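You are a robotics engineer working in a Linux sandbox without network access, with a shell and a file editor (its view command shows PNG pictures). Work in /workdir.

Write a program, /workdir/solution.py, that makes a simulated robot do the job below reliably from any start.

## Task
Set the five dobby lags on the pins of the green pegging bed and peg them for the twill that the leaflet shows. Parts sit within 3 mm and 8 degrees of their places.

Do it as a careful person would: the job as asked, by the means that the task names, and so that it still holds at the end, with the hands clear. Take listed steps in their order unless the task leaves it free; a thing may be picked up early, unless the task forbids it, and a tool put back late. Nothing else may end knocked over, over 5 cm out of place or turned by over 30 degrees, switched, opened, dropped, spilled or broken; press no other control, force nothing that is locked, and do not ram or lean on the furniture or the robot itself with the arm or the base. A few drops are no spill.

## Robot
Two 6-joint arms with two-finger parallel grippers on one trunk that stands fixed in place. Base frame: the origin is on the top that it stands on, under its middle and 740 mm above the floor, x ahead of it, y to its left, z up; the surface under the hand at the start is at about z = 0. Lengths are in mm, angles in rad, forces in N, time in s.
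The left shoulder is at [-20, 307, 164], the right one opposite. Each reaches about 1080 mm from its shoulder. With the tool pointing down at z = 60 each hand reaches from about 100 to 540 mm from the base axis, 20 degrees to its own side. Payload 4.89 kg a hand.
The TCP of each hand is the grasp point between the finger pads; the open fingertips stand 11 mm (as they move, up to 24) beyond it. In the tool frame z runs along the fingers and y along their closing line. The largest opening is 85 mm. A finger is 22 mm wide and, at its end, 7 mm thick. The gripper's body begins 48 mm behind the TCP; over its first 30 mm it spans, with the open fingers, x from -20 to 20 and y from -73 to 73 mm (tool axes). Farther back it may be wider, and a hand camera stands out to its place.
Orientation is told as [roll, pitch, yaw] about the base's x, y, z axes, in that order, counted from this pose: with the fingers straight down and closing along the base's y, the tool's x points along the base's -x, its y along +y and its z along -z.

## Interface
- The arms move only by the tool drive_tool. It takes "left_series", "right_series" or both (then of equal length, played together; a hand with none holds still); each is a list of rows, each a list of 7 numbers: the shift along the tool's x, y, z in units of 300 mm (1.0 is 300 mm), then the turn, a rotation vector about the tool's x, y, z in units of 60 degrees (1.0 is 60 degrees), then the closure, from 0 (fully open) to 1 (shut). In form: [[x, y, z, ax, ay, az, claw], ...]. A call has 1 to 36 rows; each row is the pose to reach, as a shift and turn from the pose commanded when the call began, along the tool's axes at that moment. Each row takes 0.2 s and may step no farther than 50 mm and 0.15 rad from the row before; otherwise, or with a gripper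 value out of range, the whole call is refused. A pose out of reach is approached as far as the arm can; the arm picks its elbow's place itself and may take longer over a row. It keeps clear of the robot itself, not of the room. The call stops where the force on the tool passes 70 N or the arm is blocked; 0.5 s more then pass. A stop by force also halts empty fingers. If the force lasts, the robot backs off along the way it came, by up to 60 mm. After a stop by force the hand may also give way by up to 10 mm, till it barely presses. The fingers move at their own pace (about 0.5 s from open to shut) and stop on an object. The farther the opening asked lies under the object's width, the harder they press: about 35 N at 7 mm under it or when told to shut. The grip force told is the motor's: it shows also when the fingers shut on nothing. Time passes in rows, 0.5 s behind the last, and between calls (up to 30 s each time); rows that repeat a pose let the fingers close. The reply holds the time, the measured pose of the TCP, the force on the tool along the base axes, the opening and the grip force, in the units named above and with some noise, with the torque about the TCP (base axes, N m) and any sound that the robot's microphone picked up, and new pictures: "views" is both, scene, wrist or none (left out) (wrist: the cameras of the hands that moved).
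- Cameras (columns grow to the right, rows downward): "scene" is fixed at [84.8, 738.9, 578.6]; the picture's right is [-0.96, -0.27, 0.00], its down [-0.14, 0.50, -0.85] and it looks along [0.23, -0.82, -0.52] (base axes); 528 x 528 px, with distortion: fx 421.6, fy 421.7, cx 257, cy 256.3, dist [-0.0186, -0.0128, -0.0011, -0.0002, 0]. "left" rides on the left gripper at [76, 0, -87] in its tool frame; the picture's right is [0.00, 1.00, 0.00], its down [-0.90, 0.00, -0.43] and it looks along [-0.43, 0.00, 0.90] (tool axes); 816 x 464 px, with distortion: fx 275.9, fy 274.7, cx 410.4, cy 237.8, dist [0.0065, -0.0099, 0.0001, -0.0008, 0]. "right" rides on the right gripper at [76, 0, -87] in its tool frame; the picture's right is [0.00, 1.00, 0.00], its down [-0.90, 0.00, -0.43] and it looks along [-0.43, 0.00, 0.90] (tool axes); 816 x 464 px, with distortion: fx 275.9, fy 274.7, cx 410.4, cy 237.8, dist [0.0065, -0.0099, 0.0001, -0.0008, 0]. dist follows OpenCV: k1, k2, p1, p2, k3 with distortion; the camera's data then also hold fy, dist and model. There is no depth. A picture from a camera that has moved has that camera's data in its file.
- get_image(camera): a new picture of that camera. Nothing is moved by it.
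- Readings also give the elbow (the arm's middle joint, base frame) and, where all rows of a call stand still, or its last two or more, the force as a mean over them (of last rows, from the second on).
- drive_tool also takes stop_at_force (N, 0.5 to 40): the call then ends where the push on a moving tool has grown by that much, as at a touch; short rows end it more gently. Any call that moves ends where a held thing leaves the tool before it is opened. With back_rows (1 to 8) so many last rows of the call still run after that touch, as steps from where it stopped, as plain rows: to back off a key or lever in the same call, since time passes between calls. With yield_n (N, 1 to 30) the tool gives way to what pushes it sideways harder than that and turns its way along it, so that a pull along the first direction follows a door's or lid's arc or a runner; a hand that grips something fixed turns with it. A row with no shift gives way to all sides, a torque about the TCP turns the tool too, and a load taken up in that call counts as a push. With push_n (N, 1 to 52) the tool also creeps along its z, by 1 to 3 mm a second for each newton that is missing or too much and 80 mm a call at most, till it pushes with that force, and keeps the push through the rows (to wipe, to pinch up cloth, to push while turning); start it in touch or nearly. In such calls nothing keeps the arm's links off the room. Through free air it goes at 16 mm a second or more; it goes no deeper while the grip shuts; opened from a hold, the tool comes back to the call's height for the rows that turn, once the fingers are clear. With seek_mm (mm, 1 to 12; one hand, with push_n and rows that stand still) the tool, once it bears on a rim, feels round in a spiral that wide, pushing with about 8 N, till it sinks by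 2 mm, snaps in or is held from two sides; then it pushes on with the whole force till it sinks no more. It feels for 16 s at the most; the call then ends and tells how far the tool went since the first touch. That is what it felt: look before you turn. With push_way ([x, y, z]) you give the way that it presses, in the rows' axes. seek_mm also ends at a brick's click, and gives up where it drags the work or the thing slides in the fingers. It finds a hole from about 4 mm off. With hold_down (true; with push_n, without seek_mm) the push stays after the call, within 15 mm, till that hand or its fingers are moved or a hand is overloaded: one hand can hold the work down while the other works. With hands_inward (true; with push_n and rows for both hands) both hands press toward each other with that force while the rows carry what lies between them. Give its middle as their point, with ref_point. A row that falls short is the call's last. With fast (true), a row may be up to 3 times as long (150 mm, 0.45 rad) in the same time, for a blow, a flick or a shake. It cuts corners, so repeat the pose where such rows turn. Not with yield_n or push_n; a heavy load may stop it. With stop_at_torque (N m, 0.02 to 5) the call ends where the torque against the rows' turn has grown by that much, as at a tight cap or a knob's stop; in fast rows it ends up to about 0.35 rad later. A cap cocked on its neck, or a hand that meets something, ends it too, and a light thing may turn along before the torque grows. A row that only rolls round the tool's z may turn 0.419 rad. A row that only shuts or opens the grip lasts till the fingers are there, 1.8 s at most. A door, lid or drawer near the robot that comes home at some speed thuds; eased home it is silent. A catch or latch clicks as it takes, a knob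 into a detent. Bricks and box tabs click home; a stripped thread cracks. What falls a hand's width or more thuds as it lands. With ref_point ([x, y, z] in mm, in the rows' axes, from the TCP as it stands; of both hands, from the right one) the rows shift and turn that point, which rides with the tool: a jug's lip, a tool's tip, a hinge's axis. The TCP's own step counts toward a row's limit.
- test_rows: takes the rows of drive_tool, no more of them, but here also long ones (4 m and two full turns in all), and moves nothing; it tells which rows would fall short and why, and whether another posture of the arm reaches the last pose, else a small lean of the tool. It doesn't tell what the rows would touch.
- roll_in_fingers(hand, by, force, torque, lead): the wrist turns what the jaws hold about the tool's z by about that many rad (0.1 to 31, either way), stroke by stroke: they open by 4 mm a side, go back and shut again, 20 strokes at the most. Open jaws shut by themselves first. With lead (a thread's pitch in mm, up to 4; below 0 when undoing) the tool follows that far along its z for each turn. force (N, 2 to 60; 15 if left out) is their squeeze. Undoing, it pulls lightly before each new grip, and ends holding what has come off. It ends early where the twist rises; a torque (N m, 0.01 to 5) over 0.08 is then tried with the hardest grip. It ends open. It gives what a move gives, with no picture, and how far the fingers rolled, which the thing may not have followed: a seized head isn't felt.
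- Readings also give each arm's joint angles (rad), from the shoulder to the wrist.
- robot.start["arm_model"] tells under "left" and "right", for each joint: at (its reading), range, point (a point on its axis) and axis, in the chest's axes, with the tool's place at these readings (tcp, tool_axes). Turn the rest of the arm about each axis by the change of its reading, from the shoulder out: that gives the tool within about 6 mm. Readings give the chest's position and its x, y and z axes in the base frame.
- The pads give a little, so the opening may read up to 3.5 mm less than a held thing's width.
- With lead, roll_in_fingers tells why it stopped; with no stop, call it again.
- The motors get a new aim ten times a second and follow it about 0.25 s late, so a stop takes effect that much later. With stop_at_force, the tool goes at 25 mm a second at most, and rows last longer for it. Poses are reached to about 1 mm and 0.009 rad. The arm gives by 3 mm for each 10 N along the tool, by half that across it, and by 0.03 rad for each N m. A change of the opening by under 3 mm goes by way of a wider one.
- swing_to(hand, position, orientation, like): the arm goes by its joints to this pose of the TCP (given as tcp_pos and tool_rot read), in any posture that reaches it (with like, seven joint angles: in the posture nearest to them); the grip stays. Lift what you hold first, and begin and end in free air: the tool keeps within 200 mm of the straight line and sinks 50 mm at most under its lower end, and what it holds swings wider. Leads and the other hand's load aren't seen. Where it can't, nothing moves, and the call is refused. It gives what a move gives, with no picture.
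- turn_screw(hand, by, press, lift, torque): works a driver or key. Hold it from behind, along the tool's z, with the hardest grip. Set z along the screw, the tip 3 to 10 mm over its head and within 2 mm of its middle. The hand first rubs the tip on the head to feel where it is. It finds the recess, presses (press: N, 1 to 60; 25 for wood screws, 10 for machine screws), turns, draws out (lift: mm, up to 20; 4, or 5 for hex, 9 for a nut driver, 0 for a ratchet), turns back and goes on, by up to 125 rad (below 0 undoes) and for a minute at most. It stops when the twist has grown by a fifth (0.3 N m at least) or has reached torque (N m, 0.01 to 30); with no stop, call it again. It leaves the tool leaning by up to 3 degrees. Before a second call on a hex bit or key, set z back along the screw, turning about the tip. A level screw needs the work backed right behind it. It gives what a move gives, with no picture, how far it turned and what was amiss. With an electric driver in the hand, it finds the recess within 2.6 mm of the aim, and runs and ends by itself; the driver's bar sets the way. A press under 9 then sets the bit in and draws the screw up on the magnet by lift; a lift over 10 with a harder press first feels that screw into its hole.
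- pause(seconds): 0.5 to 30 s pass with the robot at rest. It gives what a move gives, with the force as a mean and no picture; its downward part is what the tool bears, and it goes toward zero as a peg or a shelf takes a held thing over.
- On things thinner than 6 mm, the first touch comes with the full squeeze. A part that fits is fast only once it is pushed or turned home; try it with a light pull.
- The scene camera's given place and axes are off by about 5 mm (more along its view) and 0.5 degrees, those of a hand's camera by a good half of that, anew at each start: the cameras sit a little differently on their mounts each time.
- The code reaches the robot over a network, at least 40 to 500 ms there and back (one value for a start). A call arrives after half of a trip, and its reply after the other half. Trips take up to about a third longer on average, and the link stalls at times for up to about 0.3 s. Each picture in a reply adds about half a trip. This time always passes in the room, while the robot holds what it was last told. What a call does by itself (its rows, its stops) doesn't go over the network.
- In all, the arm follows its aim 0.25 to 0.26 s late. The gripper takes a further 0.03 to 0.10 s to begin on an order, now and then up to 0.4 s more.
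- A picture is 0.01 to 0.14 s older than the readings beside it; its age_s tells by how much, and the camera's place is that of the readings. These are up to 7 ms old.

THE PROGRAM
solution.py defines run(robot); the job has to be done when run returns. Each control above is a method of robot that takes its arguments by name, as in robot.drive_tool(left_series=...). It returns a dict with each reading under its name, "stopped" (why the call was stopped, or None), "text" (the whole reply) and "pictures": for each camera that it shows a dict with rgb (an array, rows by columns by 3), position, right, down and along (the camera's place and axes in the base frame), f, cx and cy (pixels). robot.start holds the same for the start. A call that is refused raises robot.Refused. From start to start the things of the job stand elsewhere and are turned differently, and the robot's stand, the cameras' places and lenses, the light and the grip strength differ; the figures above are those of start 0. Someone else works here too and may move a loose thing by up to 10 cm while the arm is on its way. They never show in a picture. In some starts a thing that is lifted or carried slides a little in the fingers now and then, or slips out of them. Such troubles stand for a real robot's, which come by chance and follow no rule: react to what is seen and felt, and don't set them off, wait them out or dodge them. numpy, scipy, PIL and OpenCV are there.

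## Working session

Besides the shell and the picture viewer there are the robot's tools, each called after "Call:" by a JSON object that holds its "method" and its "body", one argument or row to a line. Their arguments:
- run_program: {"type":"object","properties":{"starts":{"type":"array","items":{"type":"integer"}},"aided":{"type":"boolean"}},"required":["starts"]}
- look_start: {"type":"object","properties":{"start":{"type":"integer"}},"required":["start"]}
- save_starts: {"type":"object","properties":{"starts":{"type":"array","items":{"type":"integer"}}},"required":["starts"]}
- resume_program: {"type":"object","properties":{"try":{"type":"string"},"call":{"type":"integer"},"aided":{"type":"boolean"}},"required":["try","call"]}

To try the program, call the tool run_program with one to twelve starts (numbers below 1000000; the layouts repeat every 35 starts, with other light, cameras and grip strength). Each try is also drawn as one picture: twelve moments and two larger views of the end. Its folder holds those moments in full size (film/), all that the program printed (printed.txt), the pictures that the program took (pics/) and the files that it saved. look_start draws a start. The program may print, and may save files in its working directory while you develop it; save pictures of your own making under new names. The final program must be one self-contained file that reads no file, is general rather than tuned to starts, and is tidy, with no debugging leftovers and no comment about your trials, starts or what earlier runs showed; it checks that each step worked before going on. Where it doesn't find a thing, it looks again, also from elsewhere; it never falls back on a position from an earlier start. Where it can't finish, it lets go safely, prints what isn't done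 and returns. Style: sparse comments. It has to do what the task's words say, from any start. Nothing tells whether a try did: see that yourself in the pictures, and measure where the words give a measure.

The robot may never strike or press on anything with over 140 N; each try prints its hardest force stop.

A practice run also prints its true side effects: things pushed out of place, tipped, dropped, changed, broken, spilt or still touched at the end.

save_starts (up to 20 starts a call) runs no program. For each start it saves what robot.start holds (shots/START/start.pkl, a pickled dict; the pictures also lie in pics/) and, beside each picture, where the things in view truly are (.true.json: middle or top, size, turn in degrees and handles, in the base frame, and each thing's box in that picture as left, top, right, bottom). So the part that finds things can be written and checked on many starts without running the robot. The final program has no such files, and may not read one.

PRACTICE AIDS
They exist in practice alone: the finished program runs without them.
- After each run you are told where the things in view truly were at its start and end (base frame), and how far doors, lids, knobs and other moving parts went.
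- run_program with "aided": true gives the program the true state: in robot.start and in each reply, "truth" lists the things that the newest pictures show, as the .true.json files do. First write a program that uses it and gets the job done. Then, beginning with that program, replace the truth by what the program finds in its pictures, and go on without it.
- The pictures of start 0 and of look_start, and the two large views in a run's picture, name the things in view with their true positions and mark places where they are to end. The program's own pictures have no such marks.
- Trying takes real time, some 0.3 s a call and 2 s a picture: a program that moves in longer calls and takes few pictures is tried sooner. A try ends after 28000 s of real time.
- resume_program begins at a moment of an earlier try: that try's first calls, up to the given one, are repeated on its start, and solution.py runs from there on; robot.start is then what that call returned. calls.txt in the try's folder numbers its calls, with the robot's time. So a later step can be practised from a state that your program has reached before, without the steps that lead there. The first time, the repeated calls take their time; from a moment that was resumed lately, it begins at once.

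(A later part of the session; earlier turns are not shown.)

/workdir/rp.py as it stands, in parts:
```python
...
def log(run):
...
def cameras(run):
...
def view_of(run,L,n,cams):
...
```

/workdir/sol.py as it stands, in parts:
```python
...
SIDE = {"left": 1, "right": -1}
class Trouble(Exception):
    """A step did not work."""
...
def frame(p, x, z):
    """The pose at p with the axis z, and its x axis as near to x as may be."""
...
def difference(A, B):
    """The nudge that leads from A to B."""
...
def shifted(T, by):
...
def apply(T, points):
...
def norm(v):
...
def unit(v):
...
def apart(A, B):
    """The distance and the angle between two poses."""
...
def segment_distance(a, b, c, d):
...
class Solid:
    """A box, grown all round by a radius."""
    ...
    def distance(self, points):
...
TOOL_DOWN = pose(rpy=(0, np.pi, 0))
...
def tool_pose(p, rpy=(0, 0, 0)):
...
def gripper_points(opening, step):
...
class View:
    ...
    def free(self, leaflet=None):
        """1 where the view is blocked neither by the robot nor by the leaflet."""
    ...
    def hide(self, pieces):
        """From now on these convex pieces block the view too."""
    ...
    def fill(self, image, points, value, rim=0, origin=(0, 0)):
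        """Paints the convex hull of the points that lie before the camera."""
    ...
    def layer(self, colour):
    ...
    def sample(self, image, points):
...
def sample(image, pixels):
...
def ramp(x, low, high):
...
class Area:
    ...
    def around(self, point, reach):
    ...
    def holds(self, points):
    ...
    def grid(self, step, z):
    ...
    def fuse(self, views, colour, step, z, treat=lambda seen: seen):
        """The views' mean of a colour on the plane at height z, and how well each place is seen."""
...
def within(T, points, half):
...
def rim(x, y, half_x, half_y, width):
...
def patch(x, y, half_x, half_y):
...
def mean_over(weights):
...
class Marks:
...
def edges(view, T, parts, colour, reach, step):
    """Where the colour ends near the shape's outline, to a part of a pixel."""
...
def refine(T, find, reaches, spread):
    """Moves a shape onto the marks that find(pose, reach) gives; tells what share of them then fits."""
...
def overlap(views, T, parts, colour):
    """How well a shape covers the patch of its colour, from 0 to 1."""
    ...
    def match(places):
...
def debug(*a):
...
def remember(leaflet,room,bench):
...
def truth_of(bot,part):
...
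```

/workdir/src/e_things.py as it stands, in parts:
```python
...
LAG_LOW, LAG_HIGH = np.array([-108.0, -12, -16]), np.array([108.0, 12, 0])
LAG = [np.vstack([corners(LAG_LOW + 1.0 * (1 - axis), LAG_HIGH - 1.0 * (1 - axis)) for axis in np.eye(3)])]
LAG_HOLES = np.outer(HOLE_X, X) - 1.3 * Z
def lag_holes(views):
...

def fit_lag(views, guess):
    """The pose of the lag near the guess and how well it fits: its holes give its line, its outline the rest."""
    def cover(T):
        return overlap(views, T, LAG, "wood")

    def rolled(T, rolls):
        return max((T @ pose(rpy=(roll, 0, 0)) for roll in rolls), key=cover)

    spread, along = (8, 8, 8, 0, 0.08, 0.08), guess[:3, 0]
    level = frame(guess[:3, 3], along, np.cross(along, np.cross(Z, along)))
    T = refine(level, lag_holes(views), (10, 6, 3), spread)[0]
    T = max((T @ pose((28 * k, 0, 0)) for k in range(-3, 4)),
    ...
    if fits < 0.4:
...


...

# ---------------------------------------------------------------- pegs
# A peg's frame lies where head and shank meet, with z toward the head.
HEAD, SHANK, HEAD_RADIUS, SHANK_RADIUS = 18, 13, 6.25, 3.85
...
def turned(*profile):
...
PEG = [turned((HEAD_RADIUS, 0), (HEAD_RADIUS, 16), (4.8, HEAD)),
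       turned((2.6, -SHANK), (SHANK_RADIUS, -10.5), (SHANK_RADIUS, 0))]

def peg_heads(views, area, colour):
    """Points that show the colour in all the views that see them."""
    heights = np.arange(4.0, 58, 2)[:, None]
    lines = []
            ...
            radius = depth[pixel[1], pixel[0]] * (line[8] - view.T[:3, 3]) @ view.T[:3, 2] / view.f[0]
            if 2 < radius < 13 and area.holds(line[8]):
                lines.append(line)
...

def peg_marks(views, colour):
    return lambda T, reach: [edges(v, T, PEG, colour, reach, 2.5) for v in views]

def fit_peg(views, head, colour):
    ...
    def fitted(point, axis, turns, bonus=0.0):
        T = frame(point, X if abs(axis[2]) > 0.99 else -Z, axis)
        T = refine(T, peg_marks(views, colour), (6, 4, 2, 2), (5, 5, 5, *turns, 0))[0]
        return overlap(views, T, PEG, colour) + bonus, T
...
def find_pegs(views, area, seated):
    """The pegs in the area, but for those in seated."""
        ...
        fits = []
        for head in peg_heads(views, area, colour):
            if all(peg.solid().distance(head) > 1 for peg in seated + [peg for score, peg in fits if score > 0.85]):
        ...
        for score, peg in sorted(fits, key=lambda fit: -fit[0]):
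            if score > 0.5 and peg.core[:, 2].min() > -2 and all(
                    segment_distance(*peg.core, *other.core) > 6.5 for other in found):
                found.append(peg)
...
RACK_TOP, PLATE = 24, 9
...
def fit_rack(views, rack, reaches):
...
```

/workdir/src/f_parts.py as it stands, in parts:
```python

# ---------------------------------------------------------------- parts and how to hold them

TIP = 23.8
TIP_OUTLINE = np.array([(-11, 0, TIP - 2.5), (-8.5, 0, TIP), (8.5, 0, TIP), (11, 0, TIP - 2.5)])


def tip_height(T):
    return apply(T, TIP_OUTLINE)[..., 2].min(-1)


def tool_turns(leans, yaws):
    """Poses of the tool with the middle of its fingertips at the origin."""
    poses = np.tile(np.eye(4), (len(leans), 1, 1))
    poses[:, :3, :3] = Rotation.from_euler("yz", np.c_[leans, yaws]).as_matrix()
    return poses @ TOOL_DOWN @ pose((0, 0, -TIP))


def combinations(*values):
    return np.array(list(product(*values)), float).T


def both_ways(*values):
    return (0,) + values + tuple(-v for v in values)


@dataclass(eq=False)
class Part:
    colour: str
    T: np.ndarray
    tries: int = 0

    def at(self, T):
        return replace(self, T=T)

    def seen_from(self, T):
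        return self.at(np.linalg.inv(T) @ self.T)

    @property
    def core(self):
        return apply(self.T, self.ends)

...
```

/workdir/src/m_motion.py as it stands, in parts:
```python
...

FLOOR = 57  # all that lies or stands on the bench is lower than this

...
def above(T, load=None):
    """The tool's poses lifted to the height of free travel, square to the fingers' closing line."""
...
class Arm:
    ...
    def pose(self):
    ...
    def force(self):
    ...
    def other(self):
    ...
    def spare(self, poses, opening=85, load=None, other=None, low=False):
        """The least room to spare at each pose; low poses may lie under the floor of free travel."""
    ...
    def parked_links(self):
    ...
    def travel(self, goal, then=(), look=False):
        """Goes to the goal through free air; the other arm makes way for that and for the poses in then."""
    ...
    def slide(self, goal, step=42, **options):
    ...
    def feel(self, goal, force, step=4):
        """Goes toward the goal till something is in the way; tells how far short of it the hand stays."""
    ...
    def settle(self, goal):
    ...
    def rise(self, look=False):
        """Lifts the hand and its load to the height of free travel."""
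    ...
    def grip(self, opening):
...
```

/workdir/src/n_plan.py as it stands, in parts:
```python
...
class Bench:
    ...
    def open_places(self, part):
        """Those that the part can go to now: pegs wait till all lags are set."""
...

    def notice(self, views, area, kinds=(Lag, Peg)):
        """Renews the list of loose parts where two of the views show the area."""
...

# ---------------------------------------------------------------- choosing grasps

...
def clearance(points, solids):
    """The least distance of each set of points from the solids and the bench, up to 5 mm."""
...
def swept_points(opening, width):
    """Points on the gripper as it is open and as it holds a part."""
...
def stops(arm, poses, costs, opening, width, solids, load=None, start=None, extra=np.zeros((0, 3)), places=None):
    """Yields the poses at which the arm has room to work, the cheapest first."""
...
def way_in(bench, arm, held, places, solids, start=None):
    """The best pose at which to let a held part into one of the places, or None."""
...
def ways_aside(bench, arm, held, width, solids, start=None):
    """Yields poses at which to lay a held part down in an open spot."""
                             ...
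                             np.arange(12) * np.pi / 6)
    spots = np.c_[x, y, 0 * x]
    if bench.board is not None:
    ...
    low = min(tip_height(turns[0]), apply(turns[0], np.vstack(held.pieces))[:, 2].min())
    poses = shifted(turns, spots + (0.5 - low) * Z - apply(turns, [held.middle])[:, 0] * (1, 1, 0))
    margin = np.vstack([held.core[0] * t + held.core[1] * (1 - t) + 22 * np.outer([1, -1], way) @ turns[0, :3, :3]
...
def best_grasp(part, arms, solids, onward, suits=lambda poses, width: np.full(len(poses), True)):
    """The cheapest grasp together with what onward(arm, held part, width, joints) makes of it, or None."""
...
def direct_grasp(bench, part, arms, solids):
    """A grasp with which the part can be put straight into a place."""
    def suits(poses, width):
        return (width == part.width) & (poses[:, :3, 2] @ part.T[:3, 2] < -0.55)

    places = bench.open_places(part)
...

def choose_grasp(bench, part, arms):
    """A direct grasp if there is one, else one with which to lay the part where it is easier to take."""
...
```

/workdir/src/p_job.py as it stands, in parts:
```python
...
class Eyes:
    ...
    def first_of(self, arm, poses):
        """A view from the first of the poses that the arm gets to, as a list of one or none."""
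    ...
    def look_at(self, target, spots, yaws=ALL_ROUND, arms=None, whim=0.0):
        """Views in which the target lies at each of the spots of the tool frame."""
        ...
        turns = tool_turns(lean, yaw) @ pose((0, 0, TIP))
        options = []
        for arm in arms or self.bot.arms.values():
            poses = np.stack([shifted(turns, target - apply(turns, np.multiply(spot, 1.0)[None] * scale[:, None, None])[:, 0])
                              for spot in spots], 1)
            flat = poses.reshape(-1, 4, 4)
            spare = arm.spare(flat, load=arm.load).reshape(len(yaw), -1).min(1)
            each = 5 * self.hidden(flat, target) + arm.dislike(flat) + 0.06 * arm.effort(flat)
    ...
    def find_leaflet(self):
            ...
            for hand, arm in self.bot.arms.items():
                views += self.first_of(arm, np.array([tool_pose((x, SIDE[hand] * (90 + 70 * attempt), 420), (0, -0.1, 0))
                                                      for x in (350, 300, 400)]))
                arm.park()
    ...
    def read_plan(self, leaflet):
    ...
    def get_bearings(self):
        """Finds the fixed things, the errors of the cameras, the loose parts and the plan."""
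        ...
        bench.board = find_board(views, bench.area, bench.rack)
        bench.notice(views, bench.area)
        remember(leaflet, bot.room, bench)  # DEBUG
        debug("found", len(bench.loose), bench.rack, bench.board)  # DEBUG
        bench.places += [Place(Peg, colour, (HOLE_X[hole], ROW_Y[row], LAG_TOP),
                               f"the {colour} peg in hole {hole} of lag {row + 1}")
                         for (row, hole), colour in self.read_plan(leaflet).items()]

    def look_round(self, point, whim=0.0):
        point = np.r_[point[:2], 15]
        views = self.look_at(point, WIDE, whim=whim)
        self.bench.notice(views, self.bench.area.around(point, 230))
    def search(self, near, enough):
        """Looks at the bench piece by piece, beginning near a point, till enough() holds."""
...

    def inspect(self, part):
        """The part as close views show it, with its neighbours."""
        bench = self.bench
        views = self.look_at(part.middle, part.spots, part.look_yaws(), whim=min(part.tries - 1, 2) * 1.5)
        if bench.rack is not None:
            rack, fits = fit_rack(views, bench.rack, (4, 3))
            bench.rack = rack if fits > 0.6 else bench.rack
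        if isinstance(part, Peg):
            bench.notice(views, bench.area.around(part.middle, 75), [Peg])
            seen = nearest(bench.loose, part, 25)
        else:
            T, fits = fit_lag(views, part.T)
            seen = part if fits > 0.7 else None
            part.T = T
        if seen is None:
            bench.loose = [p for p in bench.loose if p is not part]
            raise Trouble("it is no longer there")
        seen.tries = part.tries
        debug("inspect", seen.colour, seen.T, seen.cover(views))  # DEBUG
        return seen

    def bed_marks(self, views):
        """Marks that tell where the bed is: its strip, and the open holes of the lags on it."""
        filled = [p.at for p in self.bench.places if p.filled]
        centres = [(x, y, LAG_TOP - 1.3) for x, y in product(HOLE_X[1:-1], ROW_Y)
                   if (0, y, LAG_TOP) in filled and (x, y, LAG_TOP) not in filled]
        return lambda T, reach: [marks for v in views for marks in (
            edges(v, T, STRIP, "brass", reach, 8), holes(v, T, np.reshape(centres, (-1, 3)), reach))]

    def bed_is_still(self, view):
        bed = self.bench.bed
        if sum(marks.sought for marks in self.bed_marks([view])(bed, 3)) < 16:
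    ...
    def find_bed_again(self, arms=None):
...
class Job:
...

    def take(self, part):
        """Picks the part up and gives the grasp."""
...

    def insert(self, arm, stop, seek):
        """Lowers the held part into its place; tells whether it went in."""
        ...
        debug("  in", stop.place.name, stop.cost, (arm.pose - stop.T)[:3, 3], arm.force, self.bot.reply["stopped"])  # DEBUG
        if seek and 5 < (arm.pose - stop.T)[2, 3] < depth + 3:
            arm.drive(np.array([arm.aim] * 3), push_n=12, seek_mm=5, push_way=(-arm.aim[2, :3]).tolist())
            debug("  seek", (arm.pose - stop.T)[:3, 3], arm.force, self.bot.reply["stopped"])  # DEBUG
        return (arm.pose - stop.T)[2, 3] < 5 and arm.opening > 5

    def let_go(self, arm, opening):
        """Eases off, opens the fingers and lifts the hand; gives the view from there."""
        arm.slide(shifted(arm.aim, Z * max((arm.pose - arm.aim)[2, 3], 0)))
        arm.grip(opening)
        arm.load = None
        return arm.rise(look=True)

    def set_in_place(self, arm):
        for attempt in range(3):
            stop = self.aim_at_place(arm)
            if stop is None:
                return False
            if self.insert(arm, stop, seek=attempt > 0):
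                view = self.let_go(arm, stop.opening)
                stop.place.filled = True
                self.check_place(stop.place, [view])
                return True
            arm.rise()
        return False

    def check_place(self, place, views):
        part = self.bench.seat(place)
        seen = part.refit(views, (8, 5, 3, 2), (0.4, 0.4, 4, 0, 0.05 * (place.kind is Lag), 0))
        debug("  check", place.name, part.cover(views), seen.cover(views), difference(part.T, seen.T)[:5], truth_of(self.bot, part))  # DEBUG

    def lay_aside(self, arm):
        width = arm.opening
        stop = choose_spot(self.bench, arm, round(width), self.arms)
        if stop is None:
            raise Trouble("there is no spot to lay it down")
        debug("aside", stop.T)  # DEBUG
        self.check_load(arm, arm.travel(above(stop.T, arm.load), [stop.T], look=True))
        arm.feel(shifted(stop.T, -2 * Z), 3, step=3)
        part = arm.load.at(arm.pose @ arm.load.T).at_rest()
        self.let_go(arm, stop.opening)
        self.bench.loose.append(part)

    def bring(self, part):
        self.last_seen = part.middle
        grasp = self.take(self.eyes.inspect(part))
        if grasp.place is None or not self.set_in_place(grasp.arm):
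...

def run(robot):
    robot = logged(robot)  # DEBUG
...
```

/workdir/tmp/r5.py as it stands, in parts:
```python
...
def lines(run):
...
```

```bash
cd /workdir && cp -r src tmp/src_v13 && python3 - <<'EOF'
def edit(path,*pairs):
    s=open(path).read()
    for a,b in pairs:
        if isinstance(a,tuple):
            i=s.index(a[0]); j=s.index(a[1],i) if a[1] else len(s); s=s[:i]+b+s[j:]
        else:
            assert s.count(a)==1,(path,a,s.count(a)); s=s.replace(a,b)
    open(path,'w').write(s)
open('tmp/edit.py','w').write('''def edit(path,*pairs):
    s=open(path).read()
    for a,b in pairs:
        if isinstance(a,tuple):
            i=s.index(a[0]); j=s.index(a[1],i) if a[1] else len(s); s=s[:i]+b+s[j:]
        else:
            assert s.count(a)==1,(path,a,s.count(a)); s=s.replace(a,b)
    open(path,'w').write(s)
''')

edit('src/e_things.py',
(("def fit_lag(","# ---------------------------------------------------------------- pegs"),'''def lag_edges(views):
    return lambda T, reach: [edges(v, T, LAG, "wood", reach, 14) for v in views]


def rolled(T, roll):
    """A lag's pose turned about the lag's own middle line."""
    return T @ pose((0, 0, -8), (roll, 0, 0)) @ pose((0, 0, 8))


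def fit_lag(views, guess):
    """How well the lag near the guess fits, and its pose: its holes give its line, its outline the rest."""
    def cover(T):
        return overlap(views, T, LAG, "wood")

    def slid(T, step):
        return max((T @ pose((x, 0, 0)) for x in range(-84, 85, step)),
                   key=lambda U: cover(U) - 1e-4 * norm(U[:3, 3] - guess[:3, 3]))

    spread, along = (8, 8, 8, 0, 0.08, 0.08), guess[:3, 0]
    level = frame(guess[:3, 3] - 8 * guess[:3, 2], along, np.cross(along, np.cross(Z, along))) @ pose((0, 0, 8))
    T = slid(refine(level, lag_holes(views), (10, 6, 3), spread)[0], 28)
    T, fits = refine(T, lag_holes(views), (4, 3), spread)
    tipped = max((T @ pose(rpy=(roll, 0, 0)) for roll in np.arange(-0.7, 0.71, 0.07)), key=cover)
    T = tipped if apart(T, tipped)[1] > 0.27 else T
    score = cover(T) * (fits > 0.4)
    if score > 0.83:
        return score, T
    on_side = refine(slid(rolled(level, np.pi / 2), 12), lag_edges(views), (14, 8, 5, 3), spread)[0]
    return max((score, T), (cover(on_side) - 0.06, on_side), key=lambda fit: fit[0])


def find_lags(views, area, bed, seated):
    """The lags in the area, but for those in seated."""
    wood, seen = area.fuse(views, "wood", 3, 17)
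    points = area.grid(3, 17)
    wood[within(bed @ pose((0, -98, 0)), points, (110, 11))] = 0

    def bar(x, y):
        return mean_over(patch(x, y, 106, 9)) - 0.4 * rim(x, y, 112, 16, 7)

    found = []
    for score, guess in area.matches(3, 20, 123, np.radians(np.arange(0, 180, 3)),
                                     (wood + np.float32(0.3) * (seen < 0.01), bar), keep_off=(190, 17)):
        if score < 0.42:
            return found
        if wood[within(guess, points, (106, 9))].mean() > 0.3:
            seeing = [v for v in views if v.sample(v.free(area.leaflet), apply(guess, LAG_HOLES)).sum() > 2]
            fits, T = fit_lag(seeing or views, guess)
            lag = Lag("wood", T)
            if fits > 0.65 and 3 < lag.middle[2] < 62 and not any(lag.meets(other) for other in found + seated):
                found.append(lag)
                wood[within(T, points, (114, 20))] = 0


'''),
('''def peg_heads(views, area, colour):
    """Points that show the colour in all the views that see them."""''','''def peg_heads(views, area, colour, seated):
    """Points that show the colour in all the views that see them, the seated pegs aside."""'''),
('''            if 2 < radius < 13 and area.holds(line[8]):''','''            if 2 < radius < 13 and area.holds(line[8]) and all(
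                    segment_distance(*line[[0, -1]], *peg.core) > 8 for peg in seated):'''),
('for head in peg_heads(views, area, colour):','for head in peg_heads(views, area, colour, seated):'),
('''def peg_marks(views, colour):
    return lambda T, reach: [edges(v, T, PEG, colour, reach, 2.5) for v in views]''','''def peg_edges(views, colour, shape=PEG):
    return lambda T, reach: [edges(v, T, shape, colour, reach, 2.5) for v in views]'''),
('T = refine(T, peg_marks(views, colour)','T = refine(T, peg_edges(views, colour)'),
('''            if score > 0.5 and peg.core[:, 2].min() > -2 and all(
                    segment_distance(*peg.core, *other.core) > 6.5 for other in found):''','''            if score > 0.5 and peg.core[:, 2].min() > -2 and not any(peg.meets(other) for other in found):'''),
)

open('src/f_parts.py','w').write('''

# ---------------------------------------------------------------- parts and how to hold them

TIP = 23.8
TIP_OUTLINE = np.array([(-11, 0, TIP - 2.5), (-8.5, 0, TIP), (8.5, 0, TIP), (11, 0, TIP - 2.5)])


def tip_height(T):
    return apply(T, TIP_OUTLINE)[..., 2].min(-1)


def tool_turns(leans, yaws, roll=0.0):
    """Poses of the tool with the middle of its fingertips at the origin."""
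    poses = np.tile(np.eye(4), (len(leans), 1, 1))
    poses[:, :3, :3] = Rotation.from_euler("xyz", np.c_[np.full(len(leans), roll), leans, yaws]).as_matrix()
    return poses @ TOOL_DOWN @ pose((0, 0, -TIP))


def combinations(*values):
    return np.array(list(product(*values)), float).T


def both_ways(*values):
    return (0,) + values + tuple(-v for v in values)


def heading(v):
    return np.arctan2(v[1], v[0])


@dataclass(eq=False)
class Part:
    """A lag or a peg. Its pose is in the base frame or, while it is held, in the tool frame."""
    colour: str
    T: np.ndarray
    tries: int = 0

    def at(self, T):
        return replace(self, T=T)

    def seen_from(self, T):
        return self.at(np.linalg.inv(T) @ self.T)

    @property
    def core(self):
        return apply(self.T, self.ends)

    @property
    def axis(self):
        return unit(self.core[1] - self.core[0])

    @property
    def middle(self):
        return self.core.mean(0)

    @property
    def pieces(self):
        return [apply(self.T, piece) for piece in self.shape]

    def meets(self, other):
        """Whether the two are so near that they must be one."""
        return type(self) is type(other) and segment_distance(*self.core, *other.core) < self.radius

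    def matches(self, other):
        """Whether the other lies as this one does, end for end or not."""
        off = min(norm(self.core - ends).max() for ends in (other.core, other.core[::-1]))
        return self.colour == other.colour and off < 2.7 and self.T[:3, 2] @ other.T[:3, 2] > 0.99

    def level_lean(self):
        """The lean of the tool at which the held part lies level."""
        x, y, z = self.axis
        return 0 if abs(y) > 0.7 else np.arctan(z / (x + 1e-9))

    def cover(self, views):
        return overlap(views, self.T, self.shape, self.colour)

    def refit(self, views, reaches, spread):
        return self.at(refine(self.T, self.marks(views), reaches, spread)[0])


class Lag(Part):
    shape, ends, radius, width = LAG, [(-101, 0, -8), (101, 0, -8)], 15, 24
    spins, depth, ledge = (0, np.pi), 15, -16
    spots = [(10, -55, 115), (10, 55, 115)]

    def solid(self):
        return Solid(self.T, LAG_LOW, LAG_HIGH - Z)

    def marks(self, views):
        return lambda T, reach: lag_holes(views)(T, reach) + lag_edges(views)(T, reach)

    def look_yaws(self):
        return heading(self.axis) + combinations(self.spins, both_ways(0.35, 0.7)).sum(0)

    def grasps(self):
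        """Groups of tool poses with their costs, and the width that the fingers will shut on."""
        along, deep, lean, yaw = combinations(both_ways(14, 28, 45, 65, 85, 100, 109), (10, 7),
                                              both_ways(0.3, 0.55), self.spins)
        turns = tool_turns(lean, yaw)
        poses = shifted(turns, np.outer(along, X) - np.outer(deep + 3 * np.abs(lean) + tip_height(turns), Z))
        costs = (along / 45) ** 2 + (10 - deep) / 2 + 4 * np.abs(lean)
        level = frame(self.middle, self.axis, np.cross(self.axis, np.cross(Z, self.axis)))
        if abs(self.T[2, 1]) > 0.9:
            yield level @ pose((0, 0, 13)) @ poses, costs, 16
        else:
            yield self.T @ poses, costs, self.width
            if abs(self.T[2, 1]) > 0.2:
                yield level @ pose((0, 0, 8)) @ poses, costs + 6, 29

    def gripped(self):
        """The pose in the tool frame that the shutting fingers bring it to."""
        along = unit(self.axis * (1, 0, 1))
        face = max((np.cross(along, Y), np.cross(Y, along), Y, -Y), key=self.T[:3, 2].dot)
        return self.at(frame(self.middle * (1, 0, 1), along, face) @ pose((0, 0, 8)))

    def followed(self, view, others):
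        """The held lag as the view shows it, or None if it cannot be made out."""
        seen = self.refit([view], (8, 5, 3, 2), (2, 0, 2, 0, 0.01, 0))
        if seen.cover([view]) < 0.6:
            return None
        return seen if norm(seen.core - self.core).max() > 3.5 else self

    def sits(self, views):
        fits, T = fit_lag(views, self.T)
        return fits > 0.7 and self.matches(self.at(T))

    def tipping_roll(self):
        """The roll of the tool at which the held lag falls flat when it is let go."""
        return 0.8 * (abs(self.T[1, 2]) > 0.7)

    def at_rest(self, floor):
        return self.at(frame((*self.middle[:2], floor + 16), self.axis, Z))


class Peg(Part):
    shape, ends, radius, width = PEG, [(0, 0, -8), (0, 0, 13)], 6.5, 2 * HEAD_RADIUS
    spins, depth, ledge = np.arange(24) * np.pi / 12, SHANK, 0
    spots = [(35, -65, 80), (35, 65, 80)]

    def solid(self):
        return Solid(self.T, (0, 0, -SHANK + 5), (0, 0, HEAD - 4), HEAD_RADIUS)

    def marks(self, views):
        return peg_edges(views, self.colour)

    def look_yaws(self):
        return self.spins[::2]

    def grasps(self):
        """Groups of tool poses with their costs, and the width that the fingers will shut on."""
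        def placed(point, offset, lean, yaw, deep=5):
            turns = tool_turns(lean, yaw)
            way = np.c_[np.cos(yaw), np.sin(yaw), 0 * yaw]
            return shifted(turns, point + offset[:, None] * way - np.outer(deep + tip_height(turns), Z))

        ahead = heading(self.axis)
        if abs(self.axis[2]) > 0.97:
            offset, lean, yaw, skew = combinations(both_ways(3, 6), both_ways(0.3, 0.6), self.spins, [0])
            costs = 4 * np.abs(lean)
        else:
            offset, lean, yaw, skew = combinations(
                both_ways(2, 4, 6, 8), both_ways(0.3, 0.6, 0.7, 0.79, 0.87, 0.96, 1.05), (ahead, ahead + np.pi),
                both_ways(0.25))
            costs = np.abs(lean) + 8 * np.abs(skew)
        poses = placed(apply(self.T, [9 * Z])[0], offset, lean, yaw + skew)
        line = apply(np.linalg.inv(poses) @ self.T, np.outer(np.arange(0.25, 16, 0.5), Z))
        on_pad = (np.abs(line[..., 0]) < 10) & (line[..., 2] < TIP - 1)
        contact = on_pad.sum(1) / 2
        off_centre = np.abs((line[..., 0] * on_pad).sum(1)) / (on_pad.sum(1) + 1e-6)
        costs = costs + 0.5 * np.maximum(11 - contact, 0) + 0.12 * off_centre
        yield poses[contact > 5], costs[contact > 5], self.width

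        # Any grip will do to move it to an open spot.
        lying = abs(self.axis[2]) < 0.6
        offset, lean, yaw, deep = combinations(both_ways(2.5, 5, 7), [0] if lying else (0.6, -0.6), self.spins,
                                               (5, 2.5) if lying else (2, -6))
        costs = 4 + np.abs(offset) / 5 + 4 * np.abs(np.cos(yaw)) + (5 - deep) / 2
        yield placed(self.middle, offset, lean, ahead + yaw, deep), costs, 32 if lying else 22

    def gripped(self):
        """The pose in the tool frame that the shutting fingers bring it to."""
        if abs(self.axis[1]) > 0.7:
            return self
        head, axis = apply(self.T, [9 * Z])[0] * (1, 0, 1), unit(self.axis * (1, 0, 1))
        return self.at(frame(head - 9 * axis, np.cross(Y, axis), axis))

    def followed(self, view, others):
        """The held peg, or None if it has slid. Dark pixels and its glossy top tell nothing."""
        view.hide([other.pieces[0] for other in others] + [apply(self.T, turned((5, HEAD)))])
        shape = np.zeros(view.size[::-1], np.uint8)
        for piece in self.pieces:
            view.fill(shape, piece, 1)
        away = cv2.distanceTransform(1 - shape, cv2.DIST_L2, 3) - cv2.distanceTransform(shape, cv2.DIST_L2, 3)
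        like, lit = view.layer(self.colour), ramp(view.layer("rgb")[..., 1], 35, 55)
        bare, stray = (away < -2) * (like < 0.1) * lit, (away > 4) & (away < 20) & (like > 0.7)
        debug("  slide", (view.free() * bare).sum() / shape.sum(), (view.free() * stray).sum() / shape.sum())  # DEBUG
        return self if (view.free() * (bare + stray)).sum() < 0.17 * shape.sum() else None

    def sits(self, views):
        T = refine(self.T, peg_edges(views, self.colour, PEG[:1]), (5, 3, 2), (1, 1, 2, 0, 0, 0))[0]
        return self.matches(self.at(T)) and overlap(views, T, PEG[:1], self.colour) > 0.62

    def tipping_roll(self):
        return 0

    def at_rest(self, floor):
        return self.at(frame((*self.T[:2, 3], floor + HEAD_RADIUS), -Z, self.axis * (1, 1, 0) + 1e-6 * X))
''')

edit('src/m_motion.py',("FLOOR = 57 ","FLOOR = 62 "))

edit('src/n_plan.py',
(("    def notice(self","# ---------------------------------------------------------------- choosing"),'''    def floor(self, points):
        """The height of the bench, or of the board where that lies."""
        return 0 * points[..., 2] if self.board is None else PLATE * within(self.board, points, (120, 135))

    def in_the_way(self, part):
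        """Whether it lies over one of the places to be filled next."""
        waiting = [self.seat(p) for p in self.places if not p.filled]
        return any(segment_distance(*seat.core, *part.core) < seat.radius + part.radius + 8
                   for seat in waiting if type(seat) is type(waiting[0]))

    def shows_seated(self, place, views):
        for view in views:
            view.hide([self.seat(p).pieces[0] for p in self.places if p.filled and p.kind is Peg and p is not place])
        return self.seat(place).sits(views)

    def enter(self, part):
        """Lists a part that was seen, instead of what was known there."""
        same = [p for p in self.loose if p.meets(part)]
        part.tries = max(p.tries for p in same + [part])
        self.loose = [p for p in self.loose if p not in same]
        for place in self.places:
            if self.seat(place).matches(part):
                place.filled = True
                return
        self.loose.append(part)

    def notice(self, views, area, kinds=(Lag, Peg)):
        """Renews the list of loose parts from what the views show of the area; gives the parts seen."""
        def shown(part):
            return area.holds(part.middle) and sum(
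                v.sample(v.free(area.leaflet), part.middle) > 0.99 for v in views) > 1

        found = find_lags(views, area, self.bed, self.seated(Lag)) if Lag in kinds else []
        found += find_pegs(views, area, self.seated(Peg)) if Peg in kinds else []
        found = [part for part in found if shown(part) or not nearest(self.loose, part, 30)]
        self.loose = [p for p in self.loose if not (isinstance(p, kinds) and shown(p) and p.cover(views) < 0.3)]
        for part in found:
            self.enter(part)
        return found


def nearest(parts, part, reach):
    near = [p for p in parts if p.colour == part.colour and norm(p.middle - part.middle) < reach]
    return min(near, key=lambda p: norm(p.middle - part.middle), default=None)


'''),
(("    spots = np.c_[x, y, 0 * x]","    poses = shifted(turns, spots"),'''    spots = np.c_[x, y, bench.floor(np.c_[x, y, 0 * x])]
    room = np.min([s.distance(spots + 9 * Z) for s in solids if s.centre[2] + s.extent[2] > PLATE], 0)
    turns = tool_turns(0 * yaw + np.clip(held.level_lean(), -0.6, 0.6), yaw, held.tipping_roll())
    low = apply(turns[0], np.vstack([swept_points(width + 8, width), *held.pieces]))[:, 2].min()
'''),
('''        return (width == part.width) & (poses[:, :3, 2] @ part.T[:3, 2] < -0.55)
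''','''        central = norm(apply(poses, [TIP * Z])[:, 0] - part.middle) < 90
        return (width == part.width) & central & (poses[:, :3, 2] @ part.T[:3, 2] < -0.55)
'''),
(("def choose_grasp(",None),'''def choose_grasp(bench, part, arms, solids):
    """A direct grasp if there is one, else one with which to lay the part where it is easier to take."""
    def suits(poses, width):
        return np.abs([part.seen_from(T).level_lean() for T in poses]) < 1.05

    def aside(arm, held, width, start):
        return next(ways_aside(bench, arm, held, width, solids, start), None)

    return direct_grasp(bench, part, arms, solids) or best_grasp(part, arms, solids, aside, suits)


def choose_spot(bench, arm, width, arms):
    """Where to lay the held part down, if it may be so that it can be taken on from there."""
    solids = bench.solids()
    spots = list(islice(ways_aside(bench, arm, arm.load, width, solids), 30))
    for spot in spots:
        part = arm.load.at(spot.T @ arm.load.T)
        part = part.at_rest(bench.floor(part.middle))
        if not bench.open_places(part) or direct_grasp(bench, part, arms, solids):
            return spot
    return spots[0] if spots else None


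def choose_push(bench, part, arms, solids):
    """Where to set the fingers and how far to move them, to push the part to where it can be taken; or None.

    The fingers push shut, or astride a lag with one of them in the gap beside it.
    """
    points = np.vstack([np.vstack(part.pieces), part.middle])
    ways = [sign * unit(axis * (1, 1, 0)) for axis in (part.axis, bench.bed[:3, 0]) for sign in (1, -1)]
    for length, way in product((45, 70, 100, 135, 170, 210, 250), ways):
        steps = np.outer(np.linspace(0, length, length // 8), way)
        if norm(way) < 0.5 or clearance(points + steps[:, None], solids).min() < -2:
            continue
        behind = part.middle + way * (((points - part.middle) @ way).min() - 15) - 2 * Z
        options = []
        for arm, (opening, sides) in product(arms, ((0, both_ways(2, 4)), (29, (18, 20, 22, -18, -20, -22)))):
            side, flip = combinations(sides, (0, np.pi))
            turns = tool_turns(0 * side, heading(way) + flip)
            for stop in stops(arm, shifted(turns, behind + side[:, None] * turns[:, :3, 1]), 0 * side, opening,
                              opening, solids):
                path = shifted(np.tile(stop.T, (len(steps), 1, 1)), steps)
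                clear = clearance(apply(path, gripper_points(opening, 4)), solids).min()
                reached = arm.spare(np.vstack([path, above(path)]), opening, None, arm.other.parked_links(), low=True)
                if clear > 0.2 and reached.min() > 0:
                    options.append(replace(stop, cost=stop.cost - clear))
        moved = part.at(shifted(part.T, steps[-1] - 4 * way))
        if clearance(np.vstack(moved.pieces)[None] - 3 * Z, solids)[0] > 0:
            moved = moved.at_rest(bench.floor(moved.middle))
        if options and choose_grasp(bench, moved, arms, solids):
            return min(options, key=lambda stop: stop.cost), steps[-1]
    return None
'''))

edit('src/p_job.py',
('''        bench.notice(views, bench.area)
        remember(leaflet, bot.room, bench)  # DEBUG
        debug("found", len(bench.loose), bench.rack, bench.board)  # DEBUG
''',''),
('''                         for (row, hole), colour in self.read_plan(leaflet).items()]
''','''                         for (row, hole), colour in self.read_plan(leaflet).items()]
        bench.notice(views, bench.area)
        remember(leaflet, bot.room, bench)  # DEBUG
        debug("found", len(bench.loose), bench.rack, bench.board)  # DEBUG
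'''),
('''            poses = np.stack([shifted(turns, target - apply(turns, np.multiply(spot, 1.0)[None] * scale[:, None, None])[:, 0])
                              for spot in spots], 1)
''',''),
('''            flat = poses.reshape(-1, 4, 4)
''',''),
('''        options = []
        for arm in arms or''','''        poses = np.stack([shifted(turns, target - apply(turns, np.outer(scale, spot)[:, None])[:, 0])
                          for spot in spots], 1)
        flat, options = poses.reshape(-1, 4, 4), []
        for arm in arms or'''),
('''                views += self.first_of(arm, np.array([tool_pose((x, SIDE[hand] * (90 + 70 * attempt), 420), (0, -0.1, 0))
                                                      for x in (350, 300, 400)]))''','''                views += self.first_of(arm, np.array([
                    tool_pose((x, SIDE[hand] * (90 + 70 * attempt), 420), (0, -0.1, 0)) for x in (350, 300, 400)]))'''),
(("    def inspect(self","    def bed_marks("),'''    def inspect(self, part):
        """The part as close views show it, with its neighbours."""
        bench = self.bench
        views = self.look_at(part.middle, part.spots, part.look_yaws(), whim=min(part.tries - 1, 2) * 1.5)
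        if bench.rack is not None:
            rack, fits = fit_rack(views, bench.rack, (4, 3))
            bench.rack = rack if fits > 0.6 else bench.rack
        bench.loose.remove(part)
        if isinstance(part, Peg):
            seen = nearest(bench.notice(views, bench.area.around(part.middle, 75), (Peg,)), part, 25)
        else:
            fits, T = fit_lag(views, part.T)
            seen = part.at(T) if fits > 0.7 else None
        if seen is None:
            raise Trouble("it is no longer there")
        seen.tries = part.tries
        bench.enter(seen)
        debug("inspect", seen.colour, seen.T, seen.cover(views))  # DEBUG
        return seen

    def verify(self, place, views):
        """Keeps the place as filled only if the views, or else closer ones, show its part sitting there."""
        part = self.bench.seat(place)
        debug("  check", place.name, truth_of(self.bot, part))  # DEBUG
        if not self.bench.shows_seated(place, views):
            place.filled = self.bench.shows_seated(place, self.look_at(part.middle, part.spots, part.look_yaws()))
            debug("  closer", place.filled)  # DEBUG
        if not place.filled:
            raise Trouble(f"{place.name} does not sit")

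'''),
(("    def take(self","    def insert("),'''    def take(self, part, grasp):
        arm = grasp.arm
        debug("take", arm.hand, grasp.cost, grasp.opening, grasp.width, grasp.T, grasp.place and grasp.place.name)  # DEBUG
        arm.claw = 1 - grasp.opening / 85
        view = arm.travel(above(grasp.T), [grasp.T], look=True)
        seen = part.refit([view], (6, 3, 2), np.r_[2 - 1.5 * np.abs(part.T[2, :3]), 0, 0, 0])
        debug("  hover", seen.cover([view]), difference(part.T, seen.T)[:3])  # DEBUG
        if view.sample(view.free(), part.middle) > 0.99 and (
                seen.cover([view]) < 0.45 or norm(seen.middle - part.middle) > 3):
            raise Trouble("it has moved")
        self.lower(arm, grasp.T)
        if arm.force[2] > 2.5:
            arm.slide(shifted(arm.pose, 0.8 * Z))
        arm.grip(0)
        debug("  shut", arm.opening, arm.force)  # DEBUG
        if not 6 < arm.opening < grasp.width + 5:
            arm.failures.append(above(grasp.T))
            arm.grip(grasp.opening)
            raise Trouble("the fingers did not shut on it")
        self.bench.loose.remove(part)
        arm.load = part.seen_from(arm.pose).gripped()

    def lower(self, arm, goal):
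        arm.settle(above(goal))
        short = arm.feel(goal, 5)
        debug("  down", short, arm.force, difference(goal, arm.pose))  # DEBUG
        if short > 3:
            arm.failures.append(above(goal))
            raise Trouble("the fingers met something")

    def push(self, part):
        """Pushes a part that the fingers cannot get round; where it ends has to be seen."""
        plan = choose_push(self.bench, part, self.arms, self.bench.solids(without=part)) if part.tries > 2 else None
        if plan is None:
            raise Trouble("there is no room to take it")
        start, shift = plan
        debug("PUSH", start.arm.hand, start.opening, start.T, shift)  # DEBUG
        start.arm.claw = 1 - start.opening / 85
        start.arm.travel(above(start.T), [start.T, shifted(start.T, shift)])
        self.lower(start.arm, start.T)
        short = start.arm.feel(shifted(start.T, shift), 12)
        debug("  pushed", short, start.arm.force)  # DEBUG
        start.arm.slide(shifted(start.arm.aim, -3 * unit(shift)))
        start.arm.rise()
        self.last_seen = part.middle + shift - short * unit(shift)
        self.eyes.look_round(self.last_seen)

    def holds_well(self, arm, view):
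        """Whether it is known how the part lies in the fingers; follows a slide that can be measured."""
        if arm.opening < 5:
            raise Trouble("it slipped from the fingers")
        if view is None:
            raise Trouble("it caught on something")
        before = arm.load.at(view.tool @ arm.load.T)
        seen = before.followed(view, [p for p in self.bench.seated() + self.bench.loose if p.colour == before.colour])
        debug("  load", arm.opening, seen and difference(before.T, seen.T)[[0, 2, 4]], truth_of(self.bot, before))  # DEBUG
        if seen not in (before, None):
            arm.load = seen.seen_from(view.tool)
        view.hide(before.pieces)
        return seen is not None and abs(arm.opening - before.width) < 1.5

    def aim_at_place(self, arm):
        """Brings the held part over an open place, till neither it nor the bed is seen to shift."""
        bed_found = False
        for _ in range(5):
            load = arm.load
            stop = way_in(self.bench, arm, load, self.bench.open_places(load), self.bench.solids())
            if stop is None:
                break
            try:
                view = arm.travel(above(stop.T, load), [stop.T], look=True)
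            except Trouble:
                if arm.opening < 5:
                    raise
                continue
            if not self.holds_well(arm, view):
                break
            if not bed_found and not self.eyes.bed_is_still(view):
                self.eyes.find_bed_again([arm])
                bed_found = True
            elif arm.load is load:
                return stop
        return None

'''),
('''        if seek and 5 < (arm.pose''','''        if seek and 7 < (arm.pose'''),
('''return (arm.pose - stop.T)[2, 3] < 5 and''','''return (arm.pose - stop.T)[2, 3] < 7 and'''),
(("    def let_go(","def run("),'''    def let_go(self, arm, opening):
        arm.slide(shifted(arm.aim, Z * max((arm.pose - arm.aim)[2, 3], 0)))
        arm.grip(opening)
        arm.load = None

    def set_in_place(self, arm):
        for attempt in range(3):
            stop = self.aim_at_place(arm)
            if stop is None:
                return False
            if self.insert(arm, stop, seek=attempt > 0):
                self.let_go(arm, stop.opening)
                stop.place.filled = True
                self.last_seen = arm.pose[:3, 3]
                self.eyes.verify(stop.place, list(filter(None, [arm.rise(look=True)])))
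                return True
            arm.rise()
        return False

    def lay_aside(self, arm):
        stop = choose_spot(self.bench, arm, round(arm.opening), self.arms)
        if stop is None:
            raise Trouble("there is no spot to lay it down")
        debug("aside", stop.T)  # DEBUG
        arm.travel(above(stop.T, arm.load), [stop.T])
        arm.feel(shifted(stop.T, -2 * Z), 3, step=3)
        part = arm.load.at(arm.pose @ arm.load.T)
        self.let_go(arm, stop.opening)
        self.bench.loose.append(part.at_rest(self.bench.floor(part.middle)))
        self.last_seen = part.middle
        arm.rise()

    def bring(self, part):
        """Takes the part a step toward its place."""
        self.last_seen = part.middle
        part = self.eyes.inspect(part)
        if part not in self.bench.loose:
            return
        grasp = choose_grasp(self.bench, part, self.arms, self.bench.solids(without=part))
        if grasp is None:
            return self.push(part)
        arm = grasp.arm
        self.take(part, grasp)
        if not (self.holds_well(arm, arm.rise(look=True)) and grasp.place and self.set_in_place(arm)):
            self.lay_aside(arm)

    def free_hands(self):
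        """Lays down what is held, and lifts the hands."""
        for arm in self.arms:
            for _ in range(3):
                if arm.load is not None and arm.opening > 5:
                    arm.rise()
                    with suppress(Trouble):
                        self.lay_aside(arm)
            if arm.load is not None:
                self.last_seen = arm.pose[:3, 3]
                if arm.opening > 5:
                    arm.feel(shifted(arm.aim, -Z * arm.aim[2, 3]), 3)
                self.let_go(arm, arm.opening + 8)
            arm.rise()

    def next_part(self):
        """First what lies in the way; then lags that no other lies on; then pegs, the standing ones first."""
        bench = self.bench

        def order(part):
            covered = any(p.middle[2] > part.middle[2] + 3 and segment_distance(*p.core, *part.core) < 22
                          for p in bench.loose if isinstance(p, Lag))
            return (part.tries // 2, not bench.in_the_way(part), covered, part.T[2, 2] < 0.9,
                    -round(part.T[2, 3] / 6), norm(part.middle - self.last_seen))

        return min((p for p in bench.loose if p.tries < 8 and (bench.open_places(p) or bench.in_the_way(p))),
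                   key=order, default=None)

    def check_all(self):
        self.last_seen = self.bench.bed[:3, 3]
        views = self.eyes.find_bed_again()
        for place in self.bench.places:
            self.eyes.verify(place, views)

    def work(self):
        self.eyes.get_bearings()
        vain_searches = 0
        for _ in range(80):
            part = self.next_part()
            try:
                if all(place.filled for place in self.bench.places):
                    return self.check_all()
                if part is not None:
                    part.tries += 1
                    self.bring(part)
                elif vain_searches < 2:
                    debug("SEARCH")  # DEBUG
                    self.eyes.search(self.last_seen, self.next_part)
                    vain_searches += self.next_part() is None
                else:
                    break
            except (Trouble, self.bot.robot.Refused) as trouble:
                debug("TROUBLE", trouble, self.bot.reply["stopped"])  # DEBUG
                self.free_hands()
                with suppress(Trouble):
                    self.eyes.look_round(self.last_seen)
        raise Trouble("not every part could be found, set and checked")


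'''))
EOF
python3 build.py && python3 -c "import sol" && cat > tmp/r10.py <<'EOF'
import sys,re,time; sys.path.insert(0,'/workdir'); sys.path.insert(0,'/workdir/tmp')
from rp import *
from r5 import lines
sol.debug=lambda *a:None
N={}; t0=time.time()
for run in sys.argv[1:]:
    L=log(run); cams=cameras(run); F={}
    for n,c,T,_ in fits(run): F[n]=(c,T)
    seated=[]
    for l in lines(run):
        m=re.match(r'(\d+)\s+(load|check)',l)
        if not m: continue
        n=int(m[1]); part=(Lag if F[n][0]=='wood' else Peg)(*F[n]); v=view_of(run,L,n,cams)
        if m[2]=='check':
            v.hide([p.pieces[0] for p in seated if isinstance(p,Peg)]); ok=part.sits([v]); seated.append(part)
        else: ok=part.followed(v,[p for p in seated if p.colour==part.colour]) is part
        k=(m[2],type(part).__name__); N.setdefault(k,[]).append(ok)
        if not ok: print(run[-8:],l[:120])
print({k:(len(v),len(v)-sum(v)) for k,v in N.items()},time.time()-t0)
EOF
python3 tmp/r10.py runs/012_start* runs/013_start*
```

```text
2_start1 92   check lag 5 0.91 0.90 [0.03 -0.36 1.2 0.00 0.01] TRUE [0.7 0.02 0.00] tilt 0
_start11 81   check lag 5 0.87 0.93 [-0.25 0.8 0.5 0.00 0.00] TRUE [0.01 0.34 0.00] tilt 0
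_start11 96   check lag 2 0.89 0.94 [-0.04 -0.8 0.05 0.00 0.02] TRUE [-0.30 -0.8 0.00] tilt 0
_start11 116   check lag 4 0.93 0.94 [0.22 -0.16 0.7 0.00 -0.02] TRUE [0.9 0.24 0.00] tilt 0
2_start2 77   check lag 5 0.90 0.92 [0.24 -0.43 -0.48 0.00 0.00] TRUE [-0.43 -0.9 0.00] tilt 0
2_start2 95   check lag 2 0.90 0.91 [0.26 0.43 0.45 0.00 0.00] TRUE [0.7 0.7 0.00] tilt 0
2_start5 66   check lag 3 0.92 0.92 [-0.07 0.02 -0.11 0.00 -0.01] TRUE [-0.35 1.2 0.00] tilt 0
2_start5 82   check lag 1 0.90 0.91 [-0.45 0.04 -0.12 -0.00 0.00] TRUE [-0.46 0.25 0.00] tilt 0
2_start5 112   check lag 4 0.92 0.93 [0.09 -0.39 0.8 -0.00 0.01] TRUE [0.7 1.2 0.00] tilt 0
2_start5 302   load 12.50 0.19 0.19 [0.00 0.00 0.00] TRUE [0.45 -0.11 -0.7] tilt 91
2_start8 66   check lag 4 0.90 0.91 [0.18 0.02 0.05 -0.00 -0.01] TRUE [0.46 0.32 0.00] tilt 0
2_start8 98   check lag 1 0.90 0.90 [-0.17 0.14 0.6 0.00 -0.01] TRUE [0.07 0.17 0.00] tilt 0
2_start8 116   check lag 3 0.91 0.91 [-0.22 -0.26 0.8 -0.00 -0.01] TRUE [-0.7 0.32 0.00] tilt 0
start104 74   load 23.70 0.80 0.82 [-0.9 -3.7 -0.00] TRUE [-0.28 -0.41 -5.4] tilt 4
start106 72   check lag 3 0.90 0.90 [0.48 -0.13 1.1 0.00 -0.01] TRUE [0.8 -0.38 0.00] tilt 0
start106 211   check the blue peg in hole 1 of lag 1 0.51 0.52 [0.08 0.02 0.32 0.00 0.00] TRUE [-0.7 0.03 0.5] tilt 0
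start106 351   check the blue peg in hole 5 of lag 5 0.42 0.43 [0.15 0.17 -1.0 0.00 0.00] TRUE [0.25 0.03 0.5] tilt 0
start107 66   check lag 3 0.91 0.91 [0.15 -0.20 0.49 -0.00 -0.00] TRUE [0.09 0.22 0.00] tilt 0
start107 94   check lag 2 0.90 0.91 [0.05 0.17 0.41 -0.00 -0.01] TRUE [0.18 0.11 0.00] tilt 0
start107 120   check lag 4 0.91 0.91 [0.05 0.21 0.36 -0.00 -0.00] TRUE [-0.01 0.34 0.00] tilt 0
start109 103   check lag 4 0.83 0.83 [-0.07 -0.25 0.9 0.00 0.00] TRUE [-0.7 -0.24 0.00] tilt 0
start109 123   check lag 2 0.90 0.91 [-0.33 -0.12 1.2 0.00 0.02] TRUE [-0.38 0.5 0.00] tilt 0
start112 48   check lag 1 0.87 0.87 [0.05 -0.25 0.31 0.00 -0.00] TRUE [0.9 -0.13 0.00] tilt 0
start112 92   check lag 5 0.87 0.88 [0.10 0.03 0.8 0.00 -0.01] TRUE [0.8 -0.10 0.00] tilt 0
start112 108   check lag 4 0.89 0.89 [-0.05 -0.11 -0.24 0.00 -0.01] TRUE [0.6 -0.12 0.00] tilt 0
start112 130   check lag 2 0.85 0.86 [-0.39 -0.30 0.20 -0.00 0.00] TRUE [0.12 -0.14 0.00] tilt 0
start112 144   check the blue peg in hole 5 of lag 5 0.55 0.56 [-0.04 -0.21 -0.36 0.00 0.00] TRUE [0.8 -0.28 0.5] tilt 0
start112 159   check the blue peg in hole 5 of lag 4 0.50 0.49 [-0.18 0.23 1.0 0.00 0.00] 
start112 171   check the blue peg in hole 4 of lag 4 0.53 0.53 [-0.04 -0.18 0.5 0.00 0.00] TRUE [0.6 0.16 0.5] tilt 0
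start112 186   check the blue peg in hole 4 of lag 3 0.56 0.57 [-0.12 0.07 -1.1 0.00 0.00] TRUE [0.32 1.1 0.5] tilt 0
start112 201   check the blue peg in hole 2 of lag 1 0.50 0.50 [-0.19 0.40 -0.5 0.00 0.00] TRUE [-0.13 1.0 0.5] tilt 0
start112 217   check the blue peg in hole 3 of lag 3 0.46 0.46 [-0.06 -0.02 -0.7 0.00 0.00] TRUE [1.3 0.6 0.5] tilt 0
start112 265   check the blue peg in hole 2 of lag 2 0.45 0.47 [-0.04 -0.42 -2.5 0.00 0.00] TRUE [1.1 0.06 0.5] tilt 0
start112 298   check the blue peg in hole 1 of lag 1 0.46 0.46 [-0.09 -0.11 0.19 0.00 0.00] 
start114 47   check lag 1 0.92 0.92 [0.23 -0.01 0.6 0.00 -0.00] TRUE [0.7 0.21 0.00] tilt 0
start114 74   check lag 5 0.92 0.92 [-0.00 0.11 0.47 0.00 -0.00] TRUE [0.7 -0.26 0.00] tilt 0
start114 289   check the blue peg in hole 4 of lag 4 0.38 0.41 [0.07 0.48 0.9 0.00 0.00] TRUE [-0.10 0.15 0.5] tilt 0
start115 106   check lag 2 0.92 0.92 [0.15 0.13 0.8 -0.00 -0.01] TRUE [-0.7 -0.03 -0.00] tilt 0
start115 126   check lag 4 0.92 0.93 [0.13 -0.33 1.8 0.00 0.00] TRUE [0.46 0.08 -0.00] tilt 0
start117 130   check lag 4 0.88 0.92 [0.08 0.8 0.38 0.00 0.02] TRUE [0.08 1.4 0.00] tilt 0
start118 51   check lag 4 0.92 0.93 [-0.19 0.18 0.22 -0.00 -0.01] TRUE [0.9 0.27 0.00] tilt 0
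start118 83   check lag 5 0.91 0.92 [-0.15 0.33 0.23 0.00 -0.01] TRUE [0.9 0.27 0.00] tilt 0
start118 98   check lag 3 0.91 0.92 [-0.17 0.23 0.35 -0.00 -0.00] TRUE [-0.10 0.27 0.00] tilt 0
start118 112   check lag 2 0.91 0.92 [-0.15 0.29 0.37 -0.00 -0.00] TRUE [0.9 0.27 0.00] tilt 0
start119 52   check lag 4 0.93 0.93 [0.16 -0.11 0.05 0.00 0.00] TRUE [-0.01 -1.1 0.00] tilt 0
start119 69   check lag 2 0.88 0.92 [0.09 0.8 0.28 0.00 0.01] TRUE [-0.30 0.8 0.00] tilt 0
start119 86   check lag 5 0.88 0.92 [0.10 0.9 -0.07 0.00 0.01] TRUE [-0.32 -0.14 0.00] tilt 0
start119 106   check lag 3 0.89 0.90 [0.27 0.08 0.02 0.00 -0.00] TRUE [0.8 0.04 0.00] tilt 0
start119 125   check lag 1 0.91 0.92 [-0.08 -0.25 -0.14 0.00 0.01] TRUE [0.23 -1.2 0.00] tilt 0
start119 205   check the blue peg in hole 3 of lag 3 0.56 0.57 [0.06 0.7 1.1 0.00 0.00] TRUE [1.2 1.0 0.5] tilt 0
start124 66   check lag 2 0.86 0.86 [-0.40 0.16 0.49 0.00 0.00] TRUE [-0.18 0.12 0.00] tilt 0
start124 81   check lag 5 0.88 0.89 [-0.45 -0.11 0.6 0.00 0.00] TRUE [-0.33 0.13 0.00] tilt 0
start124 99   check lag 3 0.86 0.87 [-0.49 0.13 0.6 0.00 0.00] TRUE [-0.9 0.13 0.00] tilt 0
start124 115   check lag 1 0.93 0.94 [-0.04 0.14 2.6 0.00 -0.01] TRUE [-0.47 -0.9 0.00] tilt 0
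start124 314   load 12.50 0.03 0.03 [-0.00 0.00 0.00] TRUE [9.6 -0.20 1.3] tilt 51
start124 320   check the blue peg in hole 4 of lag 3 0.43 0.43 [0.04 0.01 -5.0 0.00 0.00] TRUE [-1.4 3.8 4.5] tilt 90
{('load', 'Lag'): (178, 1), ('check', 'Lag'): (88, np.int64(40)), ('load', 'Peg'): (445, 2), ('check', 'Peg'): (203, np.int64(13))} 169.51470732688904
```

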